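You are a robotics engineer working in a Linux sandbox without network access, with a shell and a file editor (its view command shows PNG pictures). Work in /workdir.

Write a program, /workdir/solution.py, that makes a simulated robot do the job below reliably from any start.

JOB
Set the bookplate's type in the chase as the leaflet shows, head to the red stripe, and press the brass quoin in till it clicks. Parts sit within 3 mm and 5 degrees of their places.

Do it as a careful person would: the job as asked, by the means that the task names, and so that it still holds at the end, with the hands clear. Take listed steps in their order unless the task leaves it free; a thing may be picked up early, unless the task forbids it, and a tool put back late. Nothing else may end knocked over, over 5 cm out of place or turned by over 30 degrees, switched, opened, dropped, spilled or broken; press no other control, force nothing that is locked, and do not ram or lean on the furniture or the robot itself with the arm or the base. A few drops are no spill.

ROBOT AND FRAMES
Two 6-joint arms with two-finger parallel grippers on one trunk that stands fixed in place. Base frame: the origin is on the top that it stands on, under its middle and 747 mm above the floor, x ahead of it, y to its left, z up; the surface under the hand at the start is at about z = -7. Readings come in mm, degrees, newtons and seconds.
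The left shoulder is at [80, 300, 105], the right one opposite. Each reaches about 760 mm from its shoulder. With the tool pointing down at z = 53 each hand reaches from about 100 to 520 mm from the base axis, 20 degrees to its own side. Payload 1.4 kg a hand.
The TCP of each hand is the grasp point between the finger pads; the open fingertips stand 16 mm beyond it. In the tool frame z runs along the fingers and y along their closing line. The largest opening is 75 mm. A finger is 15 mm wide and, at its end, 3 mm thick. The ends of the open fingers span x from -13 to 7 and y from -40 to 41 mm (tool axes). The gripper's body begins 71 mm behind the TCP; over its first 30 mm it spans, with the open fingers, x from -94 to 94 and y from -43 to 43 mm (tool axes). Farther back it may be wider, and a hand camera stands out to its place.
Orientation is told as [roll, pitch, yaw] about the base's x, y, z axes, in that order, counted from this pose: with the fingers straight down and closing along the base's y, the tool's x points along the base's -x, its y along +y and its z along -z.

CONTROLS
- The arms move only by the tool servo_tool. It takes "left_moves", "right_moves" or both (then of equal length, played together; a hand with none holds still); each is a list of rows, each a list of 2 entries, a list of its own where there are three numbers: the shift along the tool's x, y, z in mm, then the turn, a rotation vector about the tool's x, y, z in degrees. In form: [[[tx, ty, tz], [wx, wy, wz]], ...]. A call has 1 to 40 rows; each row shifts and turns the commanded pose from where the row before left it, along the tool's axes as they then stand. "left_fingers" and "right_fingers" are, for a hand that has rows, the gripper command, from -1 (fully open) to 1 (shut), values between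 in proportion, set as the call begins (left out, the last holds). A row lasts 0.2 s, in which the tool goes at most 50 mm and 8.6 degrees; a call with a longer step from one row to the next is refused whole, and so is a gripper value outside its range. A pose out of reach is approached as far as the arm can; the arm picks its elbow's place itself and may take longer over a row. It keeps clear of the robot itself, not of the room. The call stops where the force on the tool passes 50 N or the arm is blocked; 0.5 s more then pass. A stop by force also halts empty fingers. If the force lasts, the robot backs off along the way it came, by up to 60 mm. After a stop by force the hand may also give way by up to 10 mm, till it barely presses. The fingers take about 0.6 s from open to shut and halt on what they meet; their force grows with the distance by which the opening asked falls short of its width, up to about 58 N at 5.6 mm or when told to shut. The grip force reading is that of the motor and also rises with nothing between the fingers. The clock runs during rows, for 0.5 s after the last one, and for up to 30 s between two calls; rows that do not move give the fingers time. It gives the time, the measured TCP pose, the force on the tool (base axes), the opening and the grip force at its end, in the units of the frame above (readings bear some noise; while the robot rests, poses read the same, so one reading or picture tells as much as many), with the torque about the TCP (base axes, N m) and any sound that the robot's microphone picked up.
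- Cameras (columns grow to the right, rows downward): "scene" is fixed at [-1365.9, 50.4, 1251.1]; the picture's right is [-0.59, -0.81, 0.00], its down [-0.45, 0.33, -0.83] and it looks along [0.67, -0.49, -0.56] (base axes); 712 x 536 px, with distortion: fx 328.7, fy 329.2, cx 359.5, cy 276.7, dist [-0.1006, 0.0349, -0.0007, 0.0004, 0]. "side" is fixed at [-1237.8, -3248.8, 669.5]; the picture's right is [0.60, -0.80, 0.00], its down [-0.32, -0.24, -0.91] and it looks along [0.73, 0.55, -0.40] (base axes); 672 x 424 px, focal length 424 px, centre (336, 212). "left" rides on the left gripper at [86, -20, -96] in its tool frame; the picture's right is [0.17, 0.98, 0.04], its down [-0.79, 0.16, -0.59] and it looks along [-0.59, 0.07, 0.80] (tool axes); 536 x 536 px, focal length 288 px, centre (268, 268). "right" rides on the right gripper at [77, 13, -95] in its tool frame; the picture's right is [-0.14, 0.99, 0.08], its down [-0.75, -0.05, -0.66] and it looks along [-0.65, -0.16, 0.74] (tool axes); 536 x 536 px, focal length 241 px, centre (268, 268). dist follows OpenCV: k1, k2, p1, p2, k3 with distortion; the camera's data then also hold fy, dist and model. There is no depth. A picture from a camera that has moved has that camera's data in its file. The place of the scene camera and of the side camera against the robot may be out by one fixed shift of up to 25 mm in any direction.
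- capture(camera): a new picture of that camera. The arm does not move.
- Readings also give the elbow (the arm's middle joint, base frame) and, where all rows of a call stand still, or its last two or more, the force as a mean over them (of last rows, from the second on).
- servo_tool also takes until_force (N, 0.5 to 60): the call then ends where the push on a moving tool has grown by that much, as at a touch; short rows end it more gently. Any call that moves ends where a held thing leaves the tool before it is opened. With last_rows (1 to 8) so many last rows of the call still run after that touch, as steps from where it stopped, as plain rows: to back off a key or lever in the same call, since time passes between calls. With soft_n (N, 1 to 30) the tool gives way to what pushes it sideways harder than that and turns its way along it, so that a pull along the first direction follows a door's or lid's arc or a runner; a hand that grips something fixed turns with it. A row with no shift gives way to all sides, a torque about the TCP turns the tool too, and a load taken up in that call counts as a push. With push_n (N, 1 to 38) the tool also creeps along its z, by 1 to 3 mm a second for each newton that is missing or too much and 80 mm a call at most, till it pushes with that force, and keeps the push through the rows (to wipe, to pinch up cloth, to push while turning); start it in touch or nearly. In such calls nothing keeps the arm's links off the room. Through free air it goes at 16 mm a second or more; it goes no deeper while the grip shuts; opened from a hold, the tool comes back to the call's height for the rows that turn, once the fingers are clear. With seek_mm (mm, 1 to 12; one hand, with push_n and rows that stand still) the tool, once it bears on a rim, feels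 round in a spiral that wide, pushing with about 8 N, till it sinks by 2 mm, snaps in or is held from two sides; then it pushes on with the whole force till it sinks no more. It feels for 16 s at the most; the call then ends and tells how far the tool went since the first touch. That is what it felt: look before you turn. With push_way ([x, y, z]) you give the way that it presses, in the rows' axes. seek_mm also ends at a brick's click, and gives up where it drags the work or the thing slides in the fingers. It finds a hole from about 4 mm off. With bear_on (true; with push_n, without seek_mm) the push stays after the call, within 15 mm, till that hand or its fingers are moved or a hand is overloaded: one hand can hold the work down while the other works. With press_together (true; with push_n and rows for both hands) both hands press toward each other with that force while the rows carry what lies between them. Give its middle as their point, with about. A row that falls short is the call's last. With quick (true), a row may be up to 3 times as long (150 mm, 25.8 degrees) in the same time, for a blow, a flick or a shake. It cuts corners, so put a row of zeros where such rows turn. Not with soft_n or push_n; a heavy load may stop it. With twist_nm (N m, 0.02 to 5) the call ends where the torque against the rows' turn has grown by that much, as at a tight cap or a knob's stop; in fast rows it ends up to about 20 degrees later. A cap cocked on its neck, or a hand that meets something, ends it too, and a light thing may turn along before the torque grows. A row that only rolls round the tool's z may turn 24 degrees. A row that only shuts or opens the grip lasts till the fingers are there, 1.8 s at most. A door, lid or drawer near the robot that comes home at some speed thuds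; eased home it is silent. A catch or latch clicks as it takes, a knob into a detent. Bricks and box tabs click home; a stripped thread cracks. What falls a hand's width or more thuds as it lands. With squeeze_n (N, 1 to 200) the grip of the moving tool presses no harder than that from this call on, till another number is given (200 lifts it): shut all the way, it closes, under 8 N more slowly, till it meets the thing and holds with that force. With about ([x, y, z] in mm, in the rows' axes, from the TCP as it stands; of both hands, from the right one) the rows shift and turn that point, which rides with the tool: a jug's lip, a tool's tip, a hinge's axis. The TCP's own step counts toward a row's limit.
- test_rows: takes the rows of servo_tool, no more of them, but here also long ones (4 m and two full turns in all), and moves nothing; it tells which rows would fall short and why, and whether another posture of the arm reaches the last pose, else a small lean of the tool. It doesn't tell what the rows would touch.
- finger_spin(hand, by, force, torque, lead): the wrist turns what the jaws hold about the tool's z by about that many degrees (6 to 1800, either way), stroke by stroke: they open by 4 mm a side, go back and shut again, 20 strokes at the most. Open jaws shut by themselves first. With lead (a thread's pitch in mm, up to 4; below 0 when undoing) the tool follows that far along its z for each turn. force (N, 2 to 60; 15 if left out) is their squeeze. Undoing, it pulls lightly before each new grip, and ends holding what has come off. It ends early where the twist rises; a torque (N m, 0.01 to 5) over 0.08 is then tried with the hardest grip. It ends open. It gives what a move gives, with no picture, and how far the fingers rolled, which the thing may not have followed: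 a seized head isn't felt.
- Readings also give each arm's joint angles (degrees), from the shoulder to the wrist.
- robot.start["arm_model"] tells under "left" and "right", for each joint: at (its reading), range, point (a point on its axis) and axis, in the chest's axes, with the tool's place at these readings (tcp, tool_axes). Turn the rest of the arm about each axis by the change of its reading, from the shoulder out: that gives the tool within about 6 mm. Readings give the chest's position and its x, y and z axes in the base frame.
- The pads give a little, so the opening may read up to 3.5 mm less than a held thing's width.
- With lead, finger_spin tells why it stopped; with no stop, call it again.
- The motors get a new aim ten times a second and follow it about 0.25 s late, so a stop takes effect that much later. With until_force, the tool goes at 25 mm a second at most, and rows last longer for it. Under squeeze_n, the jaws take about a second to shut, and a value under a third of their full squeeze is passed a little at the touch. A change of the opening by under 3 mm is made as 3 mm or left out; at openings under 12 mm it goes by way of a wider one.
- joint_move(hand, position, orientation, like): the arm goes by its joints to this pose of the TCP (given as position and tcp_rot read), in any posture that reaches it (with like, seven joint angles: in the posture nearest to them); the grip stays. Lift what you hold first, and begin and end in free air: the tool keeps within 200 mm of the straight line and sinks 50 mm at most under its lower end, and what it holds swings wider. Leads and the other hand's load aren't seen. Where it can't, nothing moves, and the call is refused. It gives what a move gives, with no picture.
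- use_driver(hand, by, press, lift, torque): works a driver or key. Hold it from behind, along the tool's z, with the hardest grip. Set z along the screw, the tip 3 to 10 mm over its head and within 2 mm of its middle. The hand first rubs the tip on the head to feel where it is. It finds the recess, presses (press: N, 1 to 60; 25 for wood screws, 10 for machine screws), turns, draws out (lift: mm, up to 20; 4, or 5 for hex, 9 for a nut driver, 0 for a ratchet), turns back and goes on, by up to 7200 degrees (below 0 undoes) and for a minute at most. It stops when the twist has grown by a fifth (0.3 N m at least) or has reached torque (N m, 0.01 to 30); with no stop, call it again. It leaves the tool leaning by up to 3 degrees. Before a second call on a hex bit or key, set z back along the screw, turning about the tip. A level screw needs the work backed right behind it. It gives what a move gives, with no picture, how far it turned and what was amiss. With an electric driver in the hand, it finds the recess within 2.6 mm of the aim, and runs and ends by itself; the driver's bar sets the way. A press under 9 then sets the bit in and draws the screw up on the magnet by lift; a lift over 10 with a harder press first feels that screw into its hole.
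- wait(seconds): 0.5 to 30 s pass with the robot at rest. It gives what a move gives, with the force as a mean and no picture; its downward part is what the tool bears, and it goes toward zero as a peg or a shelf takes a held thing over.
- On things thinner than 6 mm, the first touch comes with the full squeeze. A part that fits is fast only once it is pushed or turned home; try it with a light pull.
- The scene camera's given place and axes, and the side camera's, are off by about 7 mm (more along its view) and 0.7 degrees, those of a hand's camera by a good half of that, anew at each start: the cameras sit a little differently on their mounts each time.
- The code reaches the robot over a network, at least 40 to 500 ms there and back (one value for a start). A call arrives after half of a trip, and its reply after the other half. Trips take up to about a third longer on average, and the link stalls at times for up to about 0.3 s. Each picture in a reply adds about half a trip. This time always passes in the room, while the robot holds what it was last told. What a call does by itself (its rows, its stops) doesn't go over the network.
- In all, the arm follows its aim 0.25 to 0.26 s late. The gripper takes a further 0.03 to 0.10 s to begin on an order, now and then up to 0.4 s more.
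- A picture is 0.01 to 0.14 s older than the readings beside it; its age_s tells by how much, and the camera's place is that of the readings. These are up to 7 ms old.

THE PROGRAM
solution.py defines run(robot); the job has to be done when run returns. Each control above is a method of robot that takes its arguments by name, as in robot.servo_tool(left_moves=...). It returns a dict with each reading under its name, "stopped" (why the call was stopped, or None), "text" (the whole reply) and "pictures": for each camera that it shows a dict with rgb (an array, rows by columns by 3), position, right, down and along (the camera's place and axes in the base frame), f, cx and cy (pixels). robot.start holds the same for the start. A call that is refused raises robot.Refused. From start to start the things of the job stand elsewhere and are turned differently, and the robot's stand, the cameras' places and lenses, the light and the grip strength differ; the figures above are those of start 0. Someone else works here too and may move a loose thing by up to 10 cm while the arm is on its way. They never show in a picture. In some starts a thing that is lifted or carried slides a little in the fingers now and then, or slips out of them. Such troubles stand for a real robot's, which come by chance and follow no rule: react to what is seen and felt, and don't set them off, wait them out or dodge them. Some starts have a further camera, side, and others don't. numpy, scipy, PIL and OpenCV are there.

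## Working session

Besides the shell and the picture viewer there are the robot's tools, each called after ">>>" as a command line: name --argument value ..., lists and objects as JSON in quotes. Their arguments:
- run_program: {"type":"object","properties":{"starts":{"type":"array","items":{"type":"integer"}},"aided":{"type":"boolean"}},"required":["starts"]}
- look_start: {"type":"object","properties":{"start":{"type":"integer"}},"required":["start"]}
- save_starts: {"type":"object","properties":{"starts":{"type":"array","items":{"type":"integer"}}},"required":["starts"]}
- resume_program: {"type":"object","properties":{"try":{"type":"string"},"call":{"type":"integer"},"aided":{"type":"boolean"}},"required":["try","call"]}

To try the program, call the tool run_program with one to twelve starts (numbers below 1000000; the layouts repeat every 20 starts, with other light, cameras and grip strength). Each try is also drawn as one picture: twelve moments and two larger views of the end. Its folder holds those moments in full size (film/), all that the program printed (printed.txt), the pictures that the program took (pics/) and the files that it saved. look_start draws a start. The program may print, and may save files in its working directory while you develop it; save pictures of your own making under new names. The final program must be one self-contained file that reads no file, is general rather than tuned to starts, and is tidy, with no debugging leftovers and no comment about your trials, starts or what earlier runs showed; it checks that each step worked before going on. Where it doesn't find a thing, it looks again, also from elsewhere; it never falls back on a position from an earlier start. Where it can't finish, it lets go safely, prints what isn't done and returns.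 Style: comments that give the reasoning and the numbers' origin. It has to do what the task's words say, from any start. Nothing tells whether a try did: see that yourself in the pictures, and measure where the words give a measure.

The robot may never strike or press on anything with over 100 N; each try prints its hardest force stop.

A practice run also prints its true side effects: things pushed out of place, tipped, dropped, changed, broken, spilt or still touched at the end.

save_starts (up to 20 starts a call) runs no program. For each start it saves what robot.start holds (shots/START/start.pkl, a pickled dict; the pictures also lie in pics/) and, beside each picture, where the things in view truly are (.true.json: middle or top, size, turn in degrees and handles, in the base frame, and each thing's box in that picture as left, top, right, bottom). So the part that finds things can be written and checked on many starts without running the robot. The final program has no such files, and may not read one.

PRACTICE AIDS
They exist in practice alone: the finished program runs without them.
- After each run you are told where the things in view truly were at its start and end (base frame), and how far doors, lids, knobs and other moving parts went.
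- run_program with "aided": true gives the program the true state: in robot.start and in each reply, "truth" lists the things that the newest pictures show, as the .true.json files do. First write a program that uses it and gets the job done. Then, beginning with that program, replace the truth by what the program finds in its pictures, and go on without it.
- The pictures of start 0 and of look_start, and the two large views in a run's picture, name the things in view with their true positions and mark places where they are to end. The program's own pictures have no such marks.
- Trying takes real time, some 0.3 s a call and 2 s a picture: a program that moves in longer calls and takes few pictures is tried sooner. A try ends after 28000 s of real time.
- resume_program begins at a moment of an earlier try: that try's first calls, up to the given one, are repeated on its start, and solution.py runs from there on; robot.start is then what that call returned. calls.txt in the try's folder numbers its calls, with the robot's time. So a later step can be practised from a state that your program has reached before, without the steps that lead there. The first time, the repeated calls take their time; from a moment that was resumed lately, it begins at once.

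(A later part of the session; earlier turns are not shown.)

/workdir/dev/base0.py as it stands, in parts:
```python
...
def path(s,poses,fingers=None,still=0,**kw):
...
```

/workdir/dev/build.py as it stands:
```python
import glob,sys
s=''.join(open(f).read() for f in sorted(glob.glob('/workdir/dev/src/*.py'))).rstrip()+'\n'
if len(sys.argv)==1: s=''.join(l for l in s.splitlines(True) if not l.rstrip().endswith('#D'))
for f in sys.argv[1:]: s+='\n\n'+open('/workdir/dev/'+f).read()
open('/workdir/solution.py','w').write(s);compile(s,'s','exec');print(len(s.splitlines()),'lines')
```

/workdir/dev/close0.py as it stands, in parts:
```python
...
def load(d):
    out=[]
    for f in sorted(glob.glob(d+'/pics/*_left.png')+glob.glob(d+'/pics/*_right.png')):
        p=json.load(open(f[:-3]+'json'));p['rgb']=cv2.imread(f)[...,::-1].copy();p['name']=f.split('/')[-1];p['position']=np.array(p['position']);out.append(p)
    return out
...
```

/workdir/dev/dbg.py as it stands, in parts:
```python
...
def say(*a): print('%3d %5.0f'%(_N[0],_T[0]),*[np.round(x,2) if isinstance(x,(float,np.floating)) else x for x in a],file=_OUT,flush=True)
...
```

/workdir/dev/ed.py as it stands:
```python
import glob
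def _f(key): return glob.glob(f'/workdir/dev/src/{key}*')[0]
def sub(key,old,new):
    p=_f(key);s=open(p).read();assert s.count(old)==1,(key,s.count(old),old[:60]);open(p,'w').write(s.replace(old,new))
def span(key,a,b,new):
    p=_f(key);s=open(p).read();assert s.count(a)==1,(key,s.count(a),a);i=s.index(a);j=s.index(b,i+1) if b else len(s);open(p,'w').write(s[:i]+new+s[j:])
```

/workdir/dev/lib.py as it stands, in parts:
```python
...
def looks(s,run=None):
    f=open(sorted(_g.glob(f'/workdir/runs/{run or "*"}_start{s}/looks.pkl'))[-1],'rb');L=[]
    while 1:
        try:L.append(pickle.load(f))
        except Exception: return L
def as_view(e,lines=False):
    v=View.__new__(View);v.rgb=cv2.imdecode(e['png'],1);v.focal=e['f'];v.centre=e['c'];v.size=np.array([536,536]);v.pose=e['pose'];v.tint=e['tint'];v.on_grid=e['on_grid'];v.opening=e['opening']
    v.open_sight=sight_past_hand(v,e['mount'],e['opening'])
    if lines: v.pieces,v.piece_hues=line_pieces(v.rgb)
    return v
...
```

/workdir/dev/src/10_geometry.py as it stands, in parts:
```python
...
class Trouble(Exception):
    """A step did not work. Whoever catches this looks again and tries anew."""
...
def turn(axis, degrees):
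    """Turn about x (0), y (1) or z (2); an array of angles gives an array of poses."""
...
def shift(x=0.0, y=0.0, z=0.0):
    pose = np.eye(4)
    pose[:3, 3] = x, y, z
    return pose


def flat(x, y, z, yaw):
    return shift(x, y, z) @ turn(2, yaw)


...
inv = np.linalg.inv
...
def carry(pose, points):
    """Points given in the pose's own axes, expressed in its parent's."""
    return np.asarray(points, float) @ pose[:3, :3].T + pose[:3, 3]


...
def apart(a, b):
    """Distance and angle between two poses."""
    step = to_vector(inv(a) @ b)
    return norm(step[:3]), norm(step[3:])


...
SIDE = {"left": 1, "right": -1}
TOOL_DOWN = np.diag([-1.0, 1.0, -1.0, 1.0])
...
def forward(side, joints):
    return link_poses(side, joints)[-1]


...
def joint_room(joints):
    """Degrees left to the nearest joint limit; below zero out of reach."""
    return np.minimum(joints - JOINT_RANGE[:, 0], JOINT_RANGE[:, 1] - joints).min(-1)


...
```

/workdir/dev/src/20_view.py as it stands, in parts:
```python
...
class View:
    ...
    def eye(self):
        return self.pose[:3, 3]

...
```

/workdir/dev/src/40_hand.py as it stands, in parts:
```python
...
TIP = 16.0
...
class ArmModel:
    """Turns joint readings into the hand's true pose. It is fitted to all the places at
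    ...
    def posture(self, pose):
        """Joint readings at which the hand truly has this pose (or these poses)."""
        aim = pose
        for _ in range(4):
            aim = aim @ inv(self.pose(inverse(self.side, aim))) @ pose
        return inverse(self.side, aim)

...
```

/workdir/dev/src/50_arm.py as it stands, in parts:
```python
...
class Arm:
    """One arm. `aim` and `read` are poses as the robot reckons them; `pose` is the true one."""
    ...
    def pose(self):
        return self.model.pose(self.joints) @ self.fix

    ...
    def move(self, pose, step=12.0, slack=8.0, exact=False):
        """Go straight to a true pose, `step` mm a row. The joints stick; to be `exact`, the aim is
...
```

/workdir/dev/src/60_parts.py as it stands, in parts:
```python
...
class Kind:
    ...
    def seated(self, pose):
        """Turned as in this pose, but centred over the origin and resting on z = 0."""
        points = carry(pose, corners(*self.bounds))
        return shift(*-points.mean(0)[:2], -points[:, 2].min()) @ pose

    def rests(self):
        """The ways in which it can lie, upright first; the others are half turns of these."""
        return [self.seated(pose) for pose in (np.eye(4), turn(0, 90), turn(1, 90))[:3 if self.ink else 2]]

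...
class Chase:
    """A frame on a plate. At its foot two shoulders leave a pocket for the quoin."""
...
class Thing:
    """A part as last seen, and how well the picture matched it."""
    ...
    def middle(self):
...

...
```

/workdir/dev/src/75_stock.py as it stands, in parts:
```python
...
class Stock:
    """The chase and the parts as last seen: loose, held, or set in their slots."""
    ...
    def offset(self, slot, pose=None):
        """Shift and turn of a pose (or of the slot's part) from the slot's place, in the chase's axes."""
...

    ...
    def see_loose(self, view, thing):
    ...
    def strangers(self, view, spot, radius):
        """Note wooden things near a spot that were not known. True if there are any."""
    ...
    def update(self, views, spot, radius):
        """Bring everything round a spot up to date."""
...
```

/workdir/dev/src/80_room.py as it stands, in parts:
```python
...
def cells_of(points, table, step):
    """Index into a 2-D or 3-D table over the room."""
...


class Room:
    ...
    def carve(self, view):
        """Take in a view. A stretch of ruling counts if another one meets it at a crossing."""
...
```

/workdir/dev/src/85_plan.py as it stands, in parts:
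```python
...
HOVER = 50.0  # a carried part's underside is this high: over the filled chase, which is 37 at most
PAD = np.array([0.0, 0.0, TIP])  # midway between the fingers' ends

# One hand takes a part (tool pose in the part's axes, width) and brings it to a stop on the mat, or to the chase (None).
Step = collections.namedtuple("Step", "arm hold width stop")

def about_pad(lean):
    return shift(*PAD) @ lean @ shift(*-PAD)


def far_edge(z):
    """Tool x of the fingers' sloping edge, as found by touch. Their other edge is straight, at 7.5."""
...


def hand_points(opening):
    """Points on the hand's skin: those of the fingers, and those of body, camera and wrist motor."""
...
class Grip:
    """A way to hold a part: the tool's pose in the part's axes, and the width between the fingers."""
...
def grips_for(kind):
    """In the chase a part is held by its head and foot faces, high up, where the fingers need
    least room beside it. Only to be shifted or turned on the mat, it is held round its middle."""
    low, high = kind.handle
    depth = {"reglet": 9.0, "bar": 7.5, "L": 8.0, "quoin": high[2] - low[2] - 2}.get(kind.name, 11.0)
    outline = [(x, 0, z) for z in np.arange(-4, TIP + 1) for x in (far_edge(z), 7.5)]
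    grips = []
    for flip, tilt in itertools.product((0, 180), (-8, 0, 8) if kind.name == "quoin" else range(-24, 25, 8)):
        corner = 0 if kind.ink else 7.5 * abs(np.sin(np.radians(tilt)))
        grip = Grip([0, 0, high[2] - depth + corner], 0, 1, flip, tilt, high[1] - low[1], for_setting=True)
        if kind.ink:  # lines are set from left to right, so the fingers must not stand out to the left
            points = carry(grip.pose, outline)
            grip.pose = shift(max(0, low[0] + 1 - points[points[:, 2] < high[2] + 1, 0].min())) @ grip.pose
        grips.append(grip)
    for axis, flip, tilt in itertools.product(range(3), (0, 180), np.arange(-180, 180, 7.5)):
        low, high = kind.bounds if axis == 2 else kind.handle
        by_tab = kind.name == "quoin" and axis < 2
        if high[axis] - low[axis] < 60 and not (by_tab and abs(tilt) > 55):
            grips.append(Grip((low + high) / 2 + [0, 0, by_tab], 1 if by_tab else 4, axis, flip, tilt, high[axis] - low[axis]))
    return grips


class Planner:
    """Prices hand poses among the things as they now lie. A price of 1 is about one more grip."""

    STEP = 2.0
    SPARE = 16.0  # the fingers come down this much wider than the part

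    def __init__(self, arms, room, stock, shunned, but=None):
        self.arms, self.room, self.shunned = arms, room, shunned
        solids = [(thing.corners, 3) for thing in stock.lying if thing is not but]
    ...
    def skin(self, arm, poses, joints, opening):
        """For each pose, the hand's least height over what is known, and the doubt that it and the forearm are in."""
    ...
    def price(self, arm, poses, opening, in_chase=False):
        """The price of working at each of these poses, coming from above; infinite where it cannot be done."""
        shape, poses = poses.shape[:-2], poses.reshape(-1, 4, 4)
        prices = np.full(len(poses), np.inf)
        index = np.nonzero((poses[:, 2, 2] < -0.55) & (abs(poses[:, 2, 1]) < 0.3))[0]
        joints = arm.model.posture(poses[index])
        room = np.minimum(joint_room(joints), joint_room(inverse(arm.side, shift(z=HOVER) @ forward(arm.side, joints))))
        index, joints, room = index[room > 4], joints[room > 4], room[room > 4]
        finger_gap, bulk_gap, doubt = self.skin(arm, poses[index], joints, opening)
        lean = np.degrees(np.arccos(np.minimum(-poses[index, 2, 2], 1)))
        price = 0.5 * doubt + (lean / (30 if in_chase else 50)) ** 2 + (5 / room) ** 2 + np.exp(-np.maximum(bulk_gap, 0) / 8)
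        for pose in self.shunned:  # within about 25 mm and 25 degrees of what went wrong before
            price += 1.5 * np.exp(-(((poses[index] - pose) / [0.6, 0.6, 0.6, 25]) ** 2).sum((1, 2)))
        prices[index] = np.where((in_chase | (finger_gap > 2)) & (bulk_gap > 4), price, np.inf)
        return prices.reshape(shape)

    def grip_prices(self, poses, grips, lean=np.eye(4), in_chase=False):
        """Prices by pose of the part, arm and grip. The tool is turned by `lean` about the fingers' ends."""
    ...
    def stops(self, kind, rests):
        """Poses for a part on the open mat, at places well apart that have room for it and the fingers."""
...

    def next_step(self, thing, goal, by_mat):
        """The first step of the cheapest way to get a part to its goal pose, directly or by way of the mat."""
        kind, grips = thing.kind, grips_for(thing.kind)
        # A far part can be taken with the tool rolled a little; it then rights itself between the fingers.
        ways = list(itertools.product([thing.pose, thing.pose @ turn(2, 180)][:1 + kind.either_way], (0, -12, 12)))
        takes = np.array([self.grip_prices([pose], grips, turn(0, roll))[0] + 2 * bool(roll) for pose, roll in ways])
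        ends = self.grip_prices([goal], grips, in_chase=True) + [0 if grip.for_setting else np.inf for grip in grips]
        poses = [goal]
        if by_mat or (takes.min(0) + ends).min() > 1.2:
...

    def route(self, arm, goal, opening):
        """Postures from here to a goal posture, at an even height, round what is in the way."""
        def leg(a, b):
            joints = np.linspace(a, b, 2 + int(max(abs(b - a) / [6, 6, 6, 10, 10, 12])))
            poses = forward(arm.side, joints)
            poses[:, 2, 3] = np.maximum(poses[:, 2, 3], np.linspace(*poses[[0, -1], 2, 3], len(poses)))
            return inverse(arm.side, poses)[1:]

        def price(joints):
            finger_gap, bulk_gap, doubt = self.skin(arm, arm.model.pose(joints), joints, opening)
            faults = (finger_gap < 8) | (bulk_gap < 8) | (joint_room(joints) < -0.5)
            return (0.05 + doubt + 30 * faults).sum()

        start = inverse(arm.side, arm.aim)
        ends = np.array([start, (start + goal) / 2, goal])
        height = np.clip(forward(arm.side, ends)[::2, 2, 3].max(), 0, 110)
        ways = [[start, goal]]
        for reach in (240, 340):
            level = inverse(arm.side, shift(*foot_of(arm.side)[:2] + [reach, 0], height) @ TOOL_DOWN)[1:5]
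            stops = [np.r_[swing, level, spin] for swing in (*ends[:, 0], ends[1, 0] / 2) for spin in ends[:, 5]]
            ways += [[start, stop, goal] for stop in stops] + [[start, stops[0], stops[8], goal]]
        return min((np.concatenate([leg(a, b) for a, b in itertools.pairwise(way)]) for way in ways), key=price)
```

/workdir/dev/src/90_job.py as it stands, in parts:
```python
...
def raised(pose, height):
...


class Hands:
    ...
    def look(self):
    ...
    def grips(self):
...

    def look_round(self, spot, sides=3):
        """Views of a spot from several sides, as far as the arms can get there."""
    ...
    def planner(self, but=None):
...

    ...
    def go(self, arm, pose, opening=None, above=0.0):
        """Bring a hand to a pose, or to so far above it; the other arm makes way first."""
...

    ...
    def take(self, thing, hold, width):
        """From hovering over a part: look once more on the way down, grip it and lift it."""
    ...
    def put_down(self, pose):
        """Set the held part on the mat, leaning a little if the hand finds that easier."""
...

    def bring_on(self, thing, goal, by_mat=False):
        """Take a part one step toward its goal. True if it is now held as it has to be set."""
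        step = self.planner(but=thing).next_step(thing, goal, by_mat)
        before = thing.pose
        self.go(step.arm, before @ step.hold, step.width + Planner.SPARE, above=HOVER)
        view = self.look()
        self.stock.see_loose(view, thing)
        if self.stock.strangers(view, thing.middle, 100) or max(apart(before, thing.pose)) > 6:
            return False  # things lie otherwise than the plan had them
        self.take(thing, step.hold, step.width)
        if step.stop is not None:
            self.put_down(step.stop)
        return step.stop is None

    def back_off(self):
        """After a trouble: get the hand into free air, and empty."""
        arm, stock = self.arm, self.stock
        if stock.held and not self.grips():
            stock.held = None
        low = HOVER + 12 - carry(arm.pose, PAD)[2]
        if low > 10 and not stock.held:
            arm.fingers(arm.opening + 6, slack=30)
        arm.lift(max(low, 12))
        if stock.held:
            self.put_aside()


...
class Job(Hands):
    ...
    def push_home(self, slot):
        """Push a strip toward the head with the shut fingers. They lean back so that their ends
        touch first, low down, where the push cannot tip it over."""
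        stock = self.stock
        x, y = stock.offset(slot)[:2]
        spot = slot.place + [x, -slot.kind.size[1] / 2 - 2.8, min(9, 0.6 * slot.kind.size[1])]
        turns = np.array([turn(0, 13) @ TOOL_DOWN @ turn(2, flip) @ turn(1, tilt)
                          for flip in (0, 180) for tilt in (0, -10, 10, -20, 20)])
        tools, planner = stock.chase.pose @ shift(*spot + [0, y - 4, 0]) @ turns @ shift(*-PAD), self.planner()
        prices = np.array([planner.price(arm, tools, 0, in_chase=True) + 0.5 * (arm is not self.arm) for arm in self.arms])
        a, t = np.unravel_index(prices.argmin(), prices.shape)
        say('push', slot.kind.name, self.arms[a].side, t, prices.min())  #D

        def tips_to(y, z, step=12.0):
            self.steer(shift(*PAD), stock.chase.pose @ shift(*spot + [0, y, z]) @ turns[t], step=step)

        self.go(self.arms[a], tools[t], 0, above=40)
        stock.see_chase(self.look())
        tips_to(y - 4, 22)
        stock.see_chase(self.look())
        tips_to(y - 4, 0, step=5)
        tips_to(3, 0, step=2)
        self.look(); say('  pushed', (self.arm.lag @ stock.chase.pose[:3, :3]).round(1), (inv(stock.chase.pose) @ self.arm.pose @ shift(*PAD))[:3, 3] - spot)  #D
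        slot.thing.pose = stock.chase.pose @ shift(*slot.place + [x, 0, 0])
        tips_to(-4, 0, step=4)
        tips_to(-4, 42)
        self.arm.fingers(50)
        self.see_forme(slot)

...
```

```bash
cd /workdir/dev && cat >> lib.py <<'E'
def restore(s,call=None,run=None,carve=True):
    "a Job with arms, room, stock as at a call of a debug run"
    L=[e for e in looks(s,run) if call is None or e['n']<=call];J=Job.__new__(Job);J.arms=[];J.shunned=[]
    for side in SIDE:
        e=[x for x in L if x['side']==side][-1];a=Arm.__new__(Arm);a.side=side;a.model=ArmModel(side);a.model.values=e['values'];a.mount=e['mount'];a.grid=e['grid'];a.joints=e['joints'];a.fix=np.eye(4);a.aim=a.read=forward(side,a.joints);a.opening=e['opening'];J.arms.append(a)
    e=L[-1];J.arm=J.arms[e['side']=='right'];J.room=Room(e['grid']);cache=f'/tmp/room_{s}_{run}_{len(L)}_{int(e["pose"][0,3]*100)}.npy'
    import os
    if os.path.exists(cache): J.room.ceiling=np.load(cache)
    elif carve:
        for x in L:
            if x['on_grid']: J.room.carve(as_view(x,True))
        np.save(cache,J.room.ceiling)
    fc,an=globals()['find_chase'],Stock.add_new
    globals()['find_chase']=lambda v:Chase(e['items'][0][1],e['scale']);Stock.add_new=lambda *a:None
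    K=J.stock=Stock([]);globals()['find_chase']=fc;Stock.add_new=an;K.lumps=e['lumps']
    for n,p in e['items'][1:]:
        t=Thing(K.kinds[n],p,.9);sl=[x for x in K.slots if not x.thing and x.kind is t.kind and (abs(K.offset(x,p))<[8,14,4,9,9,15]).all()]
        if sl: sl[0].thing=t
        else: K.loose.append(t)
    J.L=L;return J
def loose(J,name): return [t for t in J.stock.loose if t.kind.name==name][0]
E
cat > t13.py <<'E'
from lib import *
J=restore(107,359);q=loose(J,'quoin');print(q.pose,q.middle)
P=J.planner(but=q);G=grips_for(q.kind);a=J.arms[1]
for way in (q.pose,q.pose@turn(2,180)):
  for roll in (0,-12,12,-20,20):
    T=np.array([way@g.pose@about_pad(turn(0,roll)) for g in G]);ok=(T[:,2,2]<-.55)&(abs(T[:,2,1])<.4);T=T[ok];W=np.array([g.width for g in G])[ok]
    j=a.model.posture(T);r=joint_room(j);r2=joint_room(a.model.posture(shift(z=50)@T))
    for i in np.argsort(-np.minimum(r,r2))[:2]: print(roll,W[i].round(),j[i],r[i].round(),r2[i].round(),np.ravel(P.skin(a,T[[i]],j[[i]],W[i]+16)))
  break
E
python3 t13.py
```

```text
[[   0.14   -0.      0.99  557.19]
 [   0.99    0.     -0.14 -348.4 ]
 [  -0.      1.      0.      8.02]
 [   0.      0.      0.      1.  ]] [ 573.97 -350.71    8.02]
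0 34.0 [-12.63  73.26  14.47  92.42   6.72 -89.58] -5.0 -11.0 [ 3.21 65.89  0.52]
0 34.0 [-3.17 72.04 14.47 92.51  6.37 80.89] -6.0 -11.0 [ 3.08 72.41  1.33]
-12 34.0 [-15.42  50.19  62.19  56.59  15.59 -89.9 ] 27.0 20.0 [-3.09 45.26  0.02]
-12 34.0 [-17.71  52.24  61.28  57.04  23.36 -88.8 ] 28.0 20.0 [-3.49 35.8   0.09]
12 34.0 [-8.27 47.49 62.45 56.74 21.22 81.17] 30.0 19.0 [-3.87 46.45  0.34]
12 34.0 [-11.    48.18  62.31  57.01  29.19  82.37] 30.0 19.0 [-4.19 26.8   1.24]
-20 34.0 [-10.41  39.69  79.2   40.27   0.1  -92.01] 25.0 25.0 [-5.46 52.72  1.04]
-20 34.0 [-13.09  40.65  79.19  39.89   8.18 -92.02] 25.0 25.0 [-6.2  44.77  0.16]
20 34.0 [-15.9   42.11  79.33  37.92  44.22  77.03] 40.0 39.0 [ -6.82 -22.74   3.72]
20 34.0 [-13.41  40.64  79.51  38.46  36.34  77.35] 40.0 39.0 [-7.24 -2.42  2.91]
```

```bash
cd /workdir/dev && python3 - <<'E'
from ed import *
span('85','    for axis, flip, tilt in itertools.product(range(3), (0, 180), np.arange(-180','class Planner','''    for axis, flip, tilt in itertools.product(range(3), (0, 180), np.arange(-180, 180, 7.5)):
        low, high = kind.bounds if axis == 2 else kind.handle
        by_tab = kind.name == "quoin" and axis < 2
        grip, off_body = Grip((low + high) / 2, 2 if by_tab else 4, axis, flip, tilt, high[axis] - low[axis]), 0
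        if by_tab:  # the fingers keep 2 mm from the quoin's body, and at least half of the tab between them
            points = carry(grip.pose, outline)
            off_body = max(0, low[2] + 2 - points[(abs(points[:, :2]) < kind.size[:2] / 2 + 1).all(1), 2].min())
            grip.pose = shift(z=off_body) @ grip.pose
        if grip.width < 60 and off_body < 6.5:
            grips.append(grip)
    return grips


''')
sub('85','np.arange(-4, TIP + 1)','np.arange(-10, TIP + 1)')
E
cat > t13.py <<'E'
from lib import *
import lib
J=restore(107,359);q=loose(J,'quoin');G=grips_for(q.kind)
print([(round(g.width),round(np.degrees(np.arccos(-g.pose[2,2])))) for g in G if g.width<30 and g.width>20])
lib.say=print
goal=J.stock.chase.pose@shift(*J.stock.slots[-1].place)
P=J.planner(but=q);t=time.time();st=P.next_step(q,goal,False);print(time.time()-t,st.width,(q.pose@st.hold)[:3,2],st.stop[2,2])
lib.say=lambda *a:0
for name in ('quoin','bar','star','I'):
  k=J.stock.kinds[name];G=grips_for(k);print(name)
  for r in (130,160,200,480,520,560,600,640):
    row=[]
    for yaw in range(0,360,20):
        p=flat(60+r,-300,0,yaw)@k.rests()[name=='quoin']
        row.append(min((P.grip_prices([p],G,turn(0,roll))+2*bool(roll)).min() for roll in (0,-12,12)))
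    print(r,' '.join('%3.1f'%x for x in row))
E
python3 t13.py
```

```text
[(28, 105), (28, 98), (28, 90), (28, 82), (28, 75), (28, 68), (28, 60), (28, 52), (28, 45), (28, 38), (28, 30), (28, 23), (28, 15), (28, 8), (28, 0), (28, 8), (28, 15), (28, 23), (28, 30), (28, 38), (28, 45), (28, 52), (28, 60), (28, 68), (28, 75), (28, 82), (28, 165), (28, 172), (28, 105), (28, 98), (28, 90), (28, 82), (28, 75), (28, 68), (28, 60), (28, 52), (28, 45), (28, 38), (28, 30), (28, 23), (28, 15), (28, 8), (28, 0), (28, 8), (28, 15), (28, 23), (28, 30), (28, 38), (28, 45), (28, 52), (28, 60), (28, 68), (28, 75), (28, 82), (28, 165), (28, 172)]Traceback (most recent call last):
  File "/workdir/dev/t13.py", line 7, in <module>
    P=J.planner(but=q);t=time.time();st=P.next_step(q,goal,False);print(time.time()-t,st.width,(q.pose@st.hold)[:3,2],st.stop[2,2])
                                        ~~~~~~~~~~~^^^^^^^^^^^^^^
  File "/workdir/dev/src/85_plan.py", line 173, in next_step
    raise Trouble(f"no way was found to take the {kind.name}")
lib.Trouble: no way was found to take the quoin
```

```bash
cd /workdir/dev && python3 - <<'E'
from ed import *
sub('85','for x in (far_edge(z), 7.5)]','for x in (far_edge(z), 0, 7.5)]')
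E
cat > t14.py <<'E'
from lib import *
J=restore(107,359);q=loose(J,'quoin');G=grips_for(q.kind)
goal=J.stock.chase.pose@shift(*J.stock.slots[-1].place)
P=J.planner(but=q)
print(P.grip_prices([q.pose],G).min(2), P.grip_prices([goal],G[:6],in_chase=True))
for a in J.arms:
    T=np.array([goal@g.pose for g in G[:6]]);j=a.model.posture(T);print(j,P.skin(a,T,j,24))
print(len(P.stops(q.kind,q.kind.rests())))
E
python3 t14.py
```

```text
[[inf inf]] [[[ inf  inf  inf  inf  inf  inf]
  [ inf  inf  inf 0.14 0.12 0.4 ]]]
[[-60.07  52.12  44.88  73.14  -2.28 -25.35]
 [-61.34  68.69  14.47  94.28   1.13 -24.42]
 [-62.5   70.48  14.47 100.09   4.26 -23.17]
 [-58.36  47.8   52.92  84.42   5.09 152.73]
 [-56.82  38.58  69.94  69.36   1.45 151.06]
 [-55.18  31.52  83.06  56.34  -2.57 149.76]] (array([1.67, 1.67, 1.86, 1.72, 1.67, 1.81]), array([67.63, 68.39, 65.31, 67.66, 68.35, 65.3 ]), array([0., 0., 0., 0., 0., 0.], dtype=float32))
[[  35.12   12.67  107.57   64.77   -7.77 -124.68]
 [  30.85    9.45  112.67   58.85   -0.75 -120.2 ]
 [  26.41    7.12  117.02   53.91    6.79 -115.97]
 [  40.35   14.45  105.24   56.67    5.82   50.03]
 [  43.85   19.16  100.26   61.64   -0.79   46.81]
 [  46.94   24.33   94.69   67.46   -6.83   43.46]] (array([1.67, 1.67, 1.86, 1.72, 1.67, 1.81]), array([67.63, 68.39, 65.31, 67.66, 68.35, 65.3 ]), array([0., 0., 0., 0., 0., 0.], dtype=float32))
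384
```

```bash
cd /workdir/dev && cat > t14.py <<'E'
from lib import *
J=restore(107,359);q=loose(J,'quoin');G=[g for g in grips_for(q.kind) if 20<g.width<30]
P=J.planner(but=q);a=J.arms[1]
for way in (q.pose,q.pose@turn(2,180)):
    T=np.array([way@g.pose for g in G]);T=T[T[:,2,2]<-.9];j=a.model.posture(T);print(np.c_[T[:,0,2],j,joint_room(j),joint_room(a.model.posture(shift(z=50)@T)),np.transpose(P.skin(a,T,j,44))])
E
python3 t14.py
```

```text
[[ -0.38  -5.81  74.63  14.47 113.38  -0.47 173.69 -56.69 -56.72   3.3   58.    18.77]
 [ -0.26  -5.6   73.22  14.47 107.12  -0.64 173.42 -56.42 -56.48   4.15  71.63  16.78]
 [ -0.13  -5.32  72.11  14.47 100.54  -0.86 173.09 -56.09 -56.2    5.06  74.4   15.53]
 [  0.26  -5.36  68.22  21.36  74.67  -1.58  -6.81   6.36  -0.53   4.15  71.63   5.52]
 [  0.13  -5.7   72.56  14.47  84.92  -1.25  -6.54  -0.53  -2.82   5.06  74.4   10.  ]
 [  0.    -5.98  73.87  14.47  91.36  -1.    -6.27  -4.36  -9.04   6.02  76.02  14.74]
 [ -0.13  -6.22  75.48  14.47  97.48  -0.82  -6.02 -10.48 -14.98   5.19  67.87  17.94]
 [ -0.26  -6.39  77.3   14.47 103.35  -0.69  -5.82 -16.35 -20.69   4.41  58.69  21.51]
 [ -0.38  -6.5   79.29  14.47 109.04  -0.59  -5.67 -22.04 -26.25   3.69  47.62  24.83]]
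[[  0.26  -5.36  68.22  21.36  74.67  -1.58  -6.81   6.36  -0.53   4.15  71.63   5.52]
 [  0.13  -5.7   72.56  14.47  84.92  -1.25  -6.54  -0.53  -2.82   5.06  74.4   10.  ]
 [  0.    -5.98  73.87  14.47  91.36  -1.    -6.27  -4.36  -9.04   6.02  76.02  14.74]
 [ -0.13  -6.22  75.48  14.47  97.48  -0.82  -6.02 -10.48 -14.98   5.19  67.87  17.94]
 [ -0.26  -6.39  77.3   14.47 103.35  -0.69  -5.82 -16.35 -20.69   4.41  58.69  21.51]
 [ -0.38  -6.5   79.29  14.47 109.04  -0.59  -5.67 -22.04 -26.25   3.69  47.62  24.83]
 [ -0.38  -5.81  74.63  14.47 113.38  -0.47 173.69 -56.69 -56.72   3.3   58.    18.77]
 [ -0.26  -5.6   73.22  14.47 107.12  -0.64 173.42 -56.42 -56.48   4.15  71.63  16.78]
 [ -0.13  -5.32  72.11  14.47 100.54  -0.86 173.09 -56.09 -56.2    5.06  74.4   15.53]]
```

```bash
cd /workdir/dev && python3 - <<'E'
from ed import *
sub('85','off_body < 6.5','off_body < 10')
E
sed -i '/print(\[(round/d' t13.py; python3 t13.py; python3 - <<'E'
import json,glob
for s in (5,25,45,1005,0,20,40,60,6,26):
    T={}
    for f in glob.glob(f'/workdir/shots/{s}/pics/*.true.json'):
        t=json.load(open(f));t=t['things'] if isinstance(t,dict) else t
        for x in t:
            if 'quoin' in x['name'] or 'furniture' in x['name'] or 'chase' in x['name']: T[x['name'][-5:]]=(x['centre'],x['yaw'])
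    print(s,T)
E
```

```text
plan quoin right 5.253474277530761 take 0.8227199018402418 [321.53 105.33]
1.6047217845916748 27.72865406044555 [ 0.5  -0.07 -0.87] 6.123233995736766e-17
quoin
130 0.2 0.2 0.3 0.1 0.2 0.2 0.3 0.1 0.1 0.3 0.8 2.3 0.1 0.2 0.2 0.3 0.3 0.4
160 0.1 0.1 0.1 0.1 0.1 0.1 0.1 0.0 0.1 0.1 0.1 0.1 0.1 0.1 0.1 0.1 0.1 0.1
200 0.0 0.0 0.0 0.0 0.0 0.0 0.0 0.0 0.0 0.0 0.0 0.0 0.0 0.0 0.0 0.0 0.0 0.0
480 0.4 1.0 1.2 0.5 0.4 0.6 1.2 0.6 0.4 0.4 1.0 1.1 0.6 0.3 0.3 0.5 0.4 0.4
520 inf inf 5.4 2.5 1.3 1.1 1.8 2.6 inf inf 9.1 4.7 1.8 0.6 0.5 0.6 0.7 0.7
560 inf inf inf inf 8.3 8.8 inf inf inf inf inf inf 5.9 2.9 2.2 2.9 inf inf
600 inf inf inf inf inf inf inf inf inf inf inf inf inf inf inf inf inf inf
640 inf inf inf inf inf inf inf inf inf inf inf inf inf inf inf inf inf inf
bar
130 0.5 0.5 0.4 0.1 0.2 0.2 0.3 0.4 0.4 0.5 0.5 0.4 0.1 0.2 0.2 0.3 0.4 0.4
160 0.1 0.1 0.1 0.1 0.1 0.1 0.1 0.1 0.1 0.1 0.1 0.1 0.1 0.1 0.1 0.1 0.1 0.1
200 0.0 0.0 0.0 0.0 0.0 0.0 0.0 0.0 0.0 0.0 0.0 0.0 0.0 0.0 0.0 0.0 0.0 0.0
480 0.4 0.6 0.6 0.5 0.7 2.5 2.1 0.6 0.3 0.4 0.6 0.6 0.5 0.7 2.5 2.1 0.6 0.3
520 0.7 0.6 0.8 0.9 2.7 3.0 5.0 2.8 1.1 0.7 0.6 0.8 0.9 2.7 3.0 5.0 2.8 1.1
560 3.1 3.1 4.3 6.9 5.3 14.1 10.1 8.3 4.4 3.1 3.1 4.3 6.9 5.3 14.1 10.1 8.3 4.4
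600 11.3 12.0 inf inf inf inf 18.0 inf 13.1 11.3 12.0 inf inf inf inf 18.0 inf 13.1
640 inf inf inf inf inf inf inf inf inf inf inf inf inf inf inf inf inf inf
star
130 0.2 0.2 0.4 0.1 0.2 0.2 0.4 0.1 0.1 0.2 0.2 0.4 0.1 0.2 0.2 0.3 0.1 0.1
160 0.1 0.1 0.1 0.1 0.1 0.1 0.1 0.1 0.1 0.1 0.1 0.1 0.1 0.1 0.1 0.1 0.1 0.1
200 0.0 0.0 0.0 0.0 0.0 0.0 0.0 0.0 0.0 0.0 0.0 0.0 0.0 0.0 0.0 0.0 0.0 0.0
480 0.4 0.7 0.6 0.5 0.4 0.6 0.7 0.5 0.4 0.4 0.7 0.6 0.5 0.4 0.6 0.7 0.5 0.4
520 0.7 0.7 0.8 1.0 1.0 0.6 0.8 0.9 0.9 0.7 0.7 0.8 1.0 1.0 0.6 0.8 0.9 0.9
560 3.3 3.7 4.4 7.2 3.8 2.9 4.0 5.6 5.3 3.3 3.7 4.4 7.2 3.8 2.9 4.0 5.6 5.3
600 11.1 11.9 inf 13.3 11.1 11.6 13.0 inf 12.4 11.1 11.9 inf 13.3 11.1 11.6 13.0 inf 12.4
640 inf inf inf inf inf inf inf inf inf inf inf inf inf inf inf inf inf inf
I
130 0.2 0.2 0.4 0.1 0.2 0.2 0.4 0.1 0.1 0.2 0.2 0.4 0.1 0.2 0.2 0.3 0.1 0.1
160 0.1 0.1 0.1 0.1 0.1 0.1 0.1 0.1 0.1 0.1 0.1 0.1 0.1 0.1 0.1 0.1 0.1 0.1
200 0.0 0.0 0.0 0.0 0.0 0.0 0.0 0.0 0.0 0.0 0.0 0.0 0.0 0.0 0.0 0.0 0.0 0.0
480 0.5 0.7 0.6 0.4 0.3 0.4 0.6 0.5 0.4 0.4 0.7 0.6 0.4 0.3 0.4 0.6 0.5 0.4
520 0.7 0.7 0.8 1.0 0.8 0.5 0.7 0.9 0.8 0.7 0.7 0.8 1.0 0.8 0.5 0.7 0.9 0.8
560 3.3 3.7 4.4 7.0 3.4 2.9 4.3 5.0 5.3 3.3 3.7 4.4 7.0 3.4 2.9 4.3 5.0 5.3
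600 11.1 11.9 inf 14.4 11.6 11.8 13.0 inf 12.4 11.1 11.9 inf 14.4 11.6 11.8 13.0 inf 12.4
640 inf inf inf inf inf inf inf inf inf inf inf inf inf inf inf inf inf inf
5 {'chase': ([358.0, 73.0, 3.0], 174.0), 'e bar': ([194.0, -99.0, 2.0], 131.0), 'quoin': ([620.0, -131.0, -1.0], 136.0)}
25 {'chase': ([358.0, 73.0, 3.0], 174.0), 'e bar': ([194.0, -99.0, 2.0], 131.0), 'quoin': ([620.0, -131.0, -1.0], 136.0)}
45 {'chase': ([358.0, 73.0, 3.0], 174.0), 'e bar': ([194.0, -99.0, 2.0], 131.0), 'quoin': ([620.0, -131.0, -1.0], 136.0)}
1005 {'chase': ([358.0, 73.0, 3.0], 174.0), 'e bar': ([194.0, -99.0, 2.0], 131.0), 'quoin': ([620.0, -131.0, -1.0], 136.0)}
0 {'chase': ([335.0, -98.0, 4.0], -75.0), 'e bar': ([521.0, -210.0, 3.0], -74.0), 'quoin': ([454.0, -38.0, 1.0], 106.0)}
20 {'chase': ([335.0, -98.0, 4.0], -75.0), 'e bar': ([521.0, -210.0, 3.0], -74.0), 'quoin': ([454.0, -38.0, 1.0], 106.0)}
40 {'chase': ([335.0, -98.0, 4.0], -75.0), 'e bar': ([521.0, -210.0, 3.0], -74.0), 'quoin': ([454.0, -38.0, 1.0], 106.0)}
60 {'chase': ([335.0, -98.0, 4.0], -75.0), 'e bar': ([521.0, -210.0, 3.0], -74.0), 'quoin': ([454.0, -38.0, 1.0], 106.0)}
6 {'chase': ([295.0, -90.0, 7.0], 5.0), 'e bar': ([613.0, -327.0, 5.0], 14.0), 'quoin': ([422.0, -389.0, 3.0], 124.0)}
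26 {'chase': ([295.0, -90.0, 7.0], 5.0), 'e bar': ([613.0, -327.0, 5.0], 14.0), 'quoin': ([422.0, -389.0, 3.0], 124.0)}
```

```bash
cd /workdir/dev && grep -n "off_body" src/85_plan.py && python3 - <<'E'
from ed import *
span('85','# One hand takes a part (tool','def about_pad','''# One hand takes a part and brings it to a stop on the mat, or to the chase (stop: None). `hold` is the tool's
# pose in the part's axes, `price` that of getting there. With a width of 0 the shut fingers shove the part.
Step = collections.namedtuple("Step", "arm hold width stop price")


''')
span('85','    for axis, flip, tilt in itertools.product(range(3), (0, 180), np.arange(-180','class Planner','''    for axis, flip, tilt in itertools.product(range(3), (0, 180), np.arange(-180, 180, 7.5)):
        low, high = kind.bounds if axis == 2 else kind.handle
        by_tab = kind.name == "quoin" and axis < 2
        beyond = 2 if by_tab else 4 * abs(np.cos(np.radians(2 * tilt)))  # aslant, a finger's corner reaches deeper
        grip, off_body = Grip((low + high) / 2, beyond, axis, flip, tilt, high[axis] - low[axis]), 0
        if by_tab:  # the fingers keep 2 mm from the quoin's body, and about half of the tab between them
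            points = carry(grip.pose, outline)
            off_body = max(0, low[2] + 2 - points[(abs(points[:, :2]) < kind.size[:2] / 2 + 1).all(1), 2].min())
            grip.pose = shift(z=off_body) @ grip.pose
        if grip.width < 60 and off_body < 10:
            grips.append(grip)
    return grips


def pushing_turns(rolls):
    """Tool poses, about the ends of the shut fingers, for a push along y. With a roll over 10 degrees
    the ends touch first, since a finger's back slopes by that much."""
    return np.array([turn(0, roll) @ TOOL_DOWN @ turn(2, flip) @ turn(1, tilt) @ shift(*-PAD)
                     for roll in rolls for flip in (0, 180) for tilt in (0, -10, 10, -20, 20)])


''')
sub('85','''index = np.nonzero((poses[:, 2, 2] < -0.55) & (abs(poses[:, 2, 1]) < 0.3))[0]''','''index = np.nonzero((poses[:, 2, 2] < -0.55) & ((abs(poses[:, 2, 1]) < 0.3) | (opening == 0)))[0]''')
span('85','    def next_step(self','    def route(','''    def shoves(self, thing):
        """Steps that shove a part about 60 mm along one of its own axes, over open mat."""
        level = min(thing.pose[:3, :2].T, key=lambda axis: abs(axis[2]))
        for yaw in np.degrees(np.arctan2(level[1], level[0])) + np.arange(0, 360, 90):
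            frame = flat(*thing.middle[:2], 0, yaw)
            way, points = 70 * frame[:3, 1], carry(inv(frame), thing.corners)
            swept = thing.corners + np.linspace(0.2, 1, 12)[:, None, None] * way
            tools = []
            for tool in pushing_turns((13, -15, -30, -42)):
                fingers = carry(tool, hand_points(0)[0])
                lift = 3 - fingers[:, 2].min()
                ahead = fingers[fingers[:, 2] + lift < points[:, 2].max() + 4, 1].max()
                tools.append(frame @ shift(0, points[:, 1].min() - ahead - 7, lift) @ tool)
            for arm, heights in self.heights.items():
                if not heights[cells_of(swept, heights, self.STEP)].any():
                    prices = np.maximum(*(self.price(arm, shift(*move) @ tools, 0) for move in (0 * way, way)))
                    yield Step(arm, inv(thing.pose) @ tools[prices.argmin()], 0, shift(*way) @ thing.pose, prices.min())

    def ways_on(self, thing, last_prices):
        """Stops on the mat at which a part could be put down, turned or stood up, and taken anew; and by
        stop, arm and grip, the price from putting it down there to the end."""
        kind, grips, rests = thing.kind, grips_for(thing.kind), [np.eye(4)]
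        if thing.pose[2, 2] < 0.9:
            rests += [turn(0, 90), turn(0, -90), turn(1, 90), turn(1, -90)][:4 if kind.ink else 1]
        stops = self.stops(kind, [kind.seated(rest) for rest in rests])
        takes = puts = self.grip_prices(stops, grips)
        if len(rests) > 1:  # let go within 15 degrees of standing, it settles by itself
            puts = np.min([puts] + [self.grip_prices(stops, grips, turn(1, lean)) + 0.5 for lean in (-15, 15)], axis=0)
        onward = last_prices
        for _ in range(3):
            prices = puts + 1 + (takes + onward).min((1, 2), keepdims=True)
            onward = np.minimum(last_prices, prices.min(0))
        return stops, prices

    def next_step(self, thing, goal, by_mat):
        """The first step of the cheapest way to get a part to its goal pose, directly or by way of the mat."""
        kind, grips = thing.kind, grips_for(thing.kind)
        # A far part can be taken with the tool rolled a little; it then rights itself between the fingers.
        ways = list(itertools.product([thing.pose, thing.pose @ turn(2, 180)][:1 + kind.either_way], (0, -12, 12)))
        takes = np.array([self.grip_prices([pose], grips, turn(0, roll))[0] + 2 * bool(roll) for pose, roll in ways])
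        if takes.min() > 4:  # too far, or hemmed in
            shoves = [(step.price + self.grip_prices([step.stop], grips).min() + 3, step) for step in self.shoves(thing)]
            price, step = min(shoves, key=lambda pair: pair[0], default=(np.inf, None))
            say('shove', kind.name, price, takes.min())  #D
            if price < takes.min():
                return step
        stops = [None]
        ends = self.grip_prices([goal], grips, in_chase=True) + [0 if grip.for_setting else np.inf for grip in grips]
        if by_mat or (takes.min(0) + ends).min() > 1.2:
            poses, prices = self.ways_on(thing, ends[0])
            stops, ends = [None, *poses], np.r_[ends + (np.inf if by_mat else 0), prices]
        totals = takes.min(0) + ends
        if totals.min() == np.inf:
            raise Trouble(f"no way was found to take the {kind.name}")
        s, a, g = np.unravel_index(totals.argmin(), totals.shape)
        say('plan', kind.name, self.arms[a].side, totals.min(), 'take', takes[:, a, g].min(), stops[s][:2, 3] if s else 'goal')  #D
        thing.pose, roll = ways[takes[:, a, g].argmin()]
        return Step(self.arms[a], grips[g].pose @ about_pad(turn(0, roll)), grips[g].width, stops[s], takes[:, a, g].min())

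''')
span('90','    def bring_on(self','    def back_off(','''    def shove(self, thing, hold, stop):
        self.arm.move(thing.pose @ hold, step=6, exact=True)
        self.stock.loose.remove(thing)
        self.arm.move(stop @ hold, step=5)
        self.arm.move(raised(stop @ hold, HOVER))
        self.stock.update(self.look_round(stop[:3, 3], 2), stop[:3, 3], 120)

    def bring_on(self, thing, goal, by_mat=False):
        """Take a part one step toward its goal. True if it is now held as it has to be set."""
        step = self.planner(but=thing).next_step(thing, goal, by_mat)
        if step.price > 2:  # perhaps only because little has been seen of the room there
            self.look_round(thing.middle, 2)
            step = self.planner(but=thing).next_step(thing, goal, by_mat)
        before = thing.pose
        self.go(step.arm, before @ step.hold, step.width and step.width + Planner.SPARE, above=HOVER)
        view = self.look()
        self.stock.see_loose(view, thing)
        if self.stock.strangers(view, thing.middle, 100) or max(apart(before, thing.pose)) > 6:
            return False  # things lie otherwise than the plan had them
        if not step.width:
            self.shove(thing, step.hold, step.stop)
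            return False
        self.take(thing, step.hold, step.width)
        if step.stop is not None:
            self.put_down(step.stop)
        return step.stop is None

''')
sub('90','''        turns = np.array([turn(0, 13) @ TOOL_DOWN @ turn(2, flip) @ turn(1, tilt)
                          for flip in (0, 180) for tilt in (0, -10, 10, -20, 20)])
        tools, planner = stock.chase.pose @ shift(*spot + [0, y - 4, 0]) @ turns @ shift(*-PAD), self.planner()
''','''        turns, planner = pushing_turns([13]), self.planner()
        tools = stock.chase.pose @ shift(*spot + [0, y - 4, 0]) @ turns
''')
sub('90','''@ turns[t], step=step)''','''@ turns[t] @ shift(*PAD), step=step)''')
E
cat > t13.py <<'E'
from lib import *
import lib
J=restore(107,359);q=loose(J,'quoin')
goal=J.stock.chase.pose@shift(*J.stock.slots[-1].place)
P=J.planner(but=q);J.room.doubt*=0
for r in (520,560,600):
    row=[]
    for yaw in range(0,360,30):
        q.pose=flat(60+r,-300,0,yaw)@q.kind.rests()[1];G=grips_for(q.kind)
        t=min((P.grip_prices([q.pose],G,turn(0,roll))+2*bool(roll)).min() for roll in (0,-12,12))
        row.append('%.1f'%t if t<9 else 'S%.1f'%min([s.price+P.grip_prices([s.stop],G).min() for s in P.shoves(q)]))
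    print(r,*row)
E
python3 t13.py; python3 build.py dbg.py; python3 lint.py | grep undefined
```

```text
61:        grip, off_body = Grip((low + high) / 2, 2 if by_tab else 4, axis, flip, tilt, high[axis] - low[axis]), 0
64:            off_body = max(0, low[2] + 2 - points[(abs(points[:, :2]) < kind.size[:2] / 2 + 1).all(1), 2].min())
65:            grip.pose = shift(z=off_body) @ grip.pose
66:        if grip.width < 60 and off_body < 10:
520 0.2 0.3 0.3 0.3 0.3 0.3 0.2 0.3 0.2 0.2 0.2 0.3
560 0.4 0.4 S0.7 0.5 0.6 0.4 0.4 0.4 0.4 0.4 0.4 0.4
600 0.7 0.9 S1.1 S1.1 S1.0 0.8 0.7 0.9 S1.0 S1.0 S0.9 0.8
2151 lines
```

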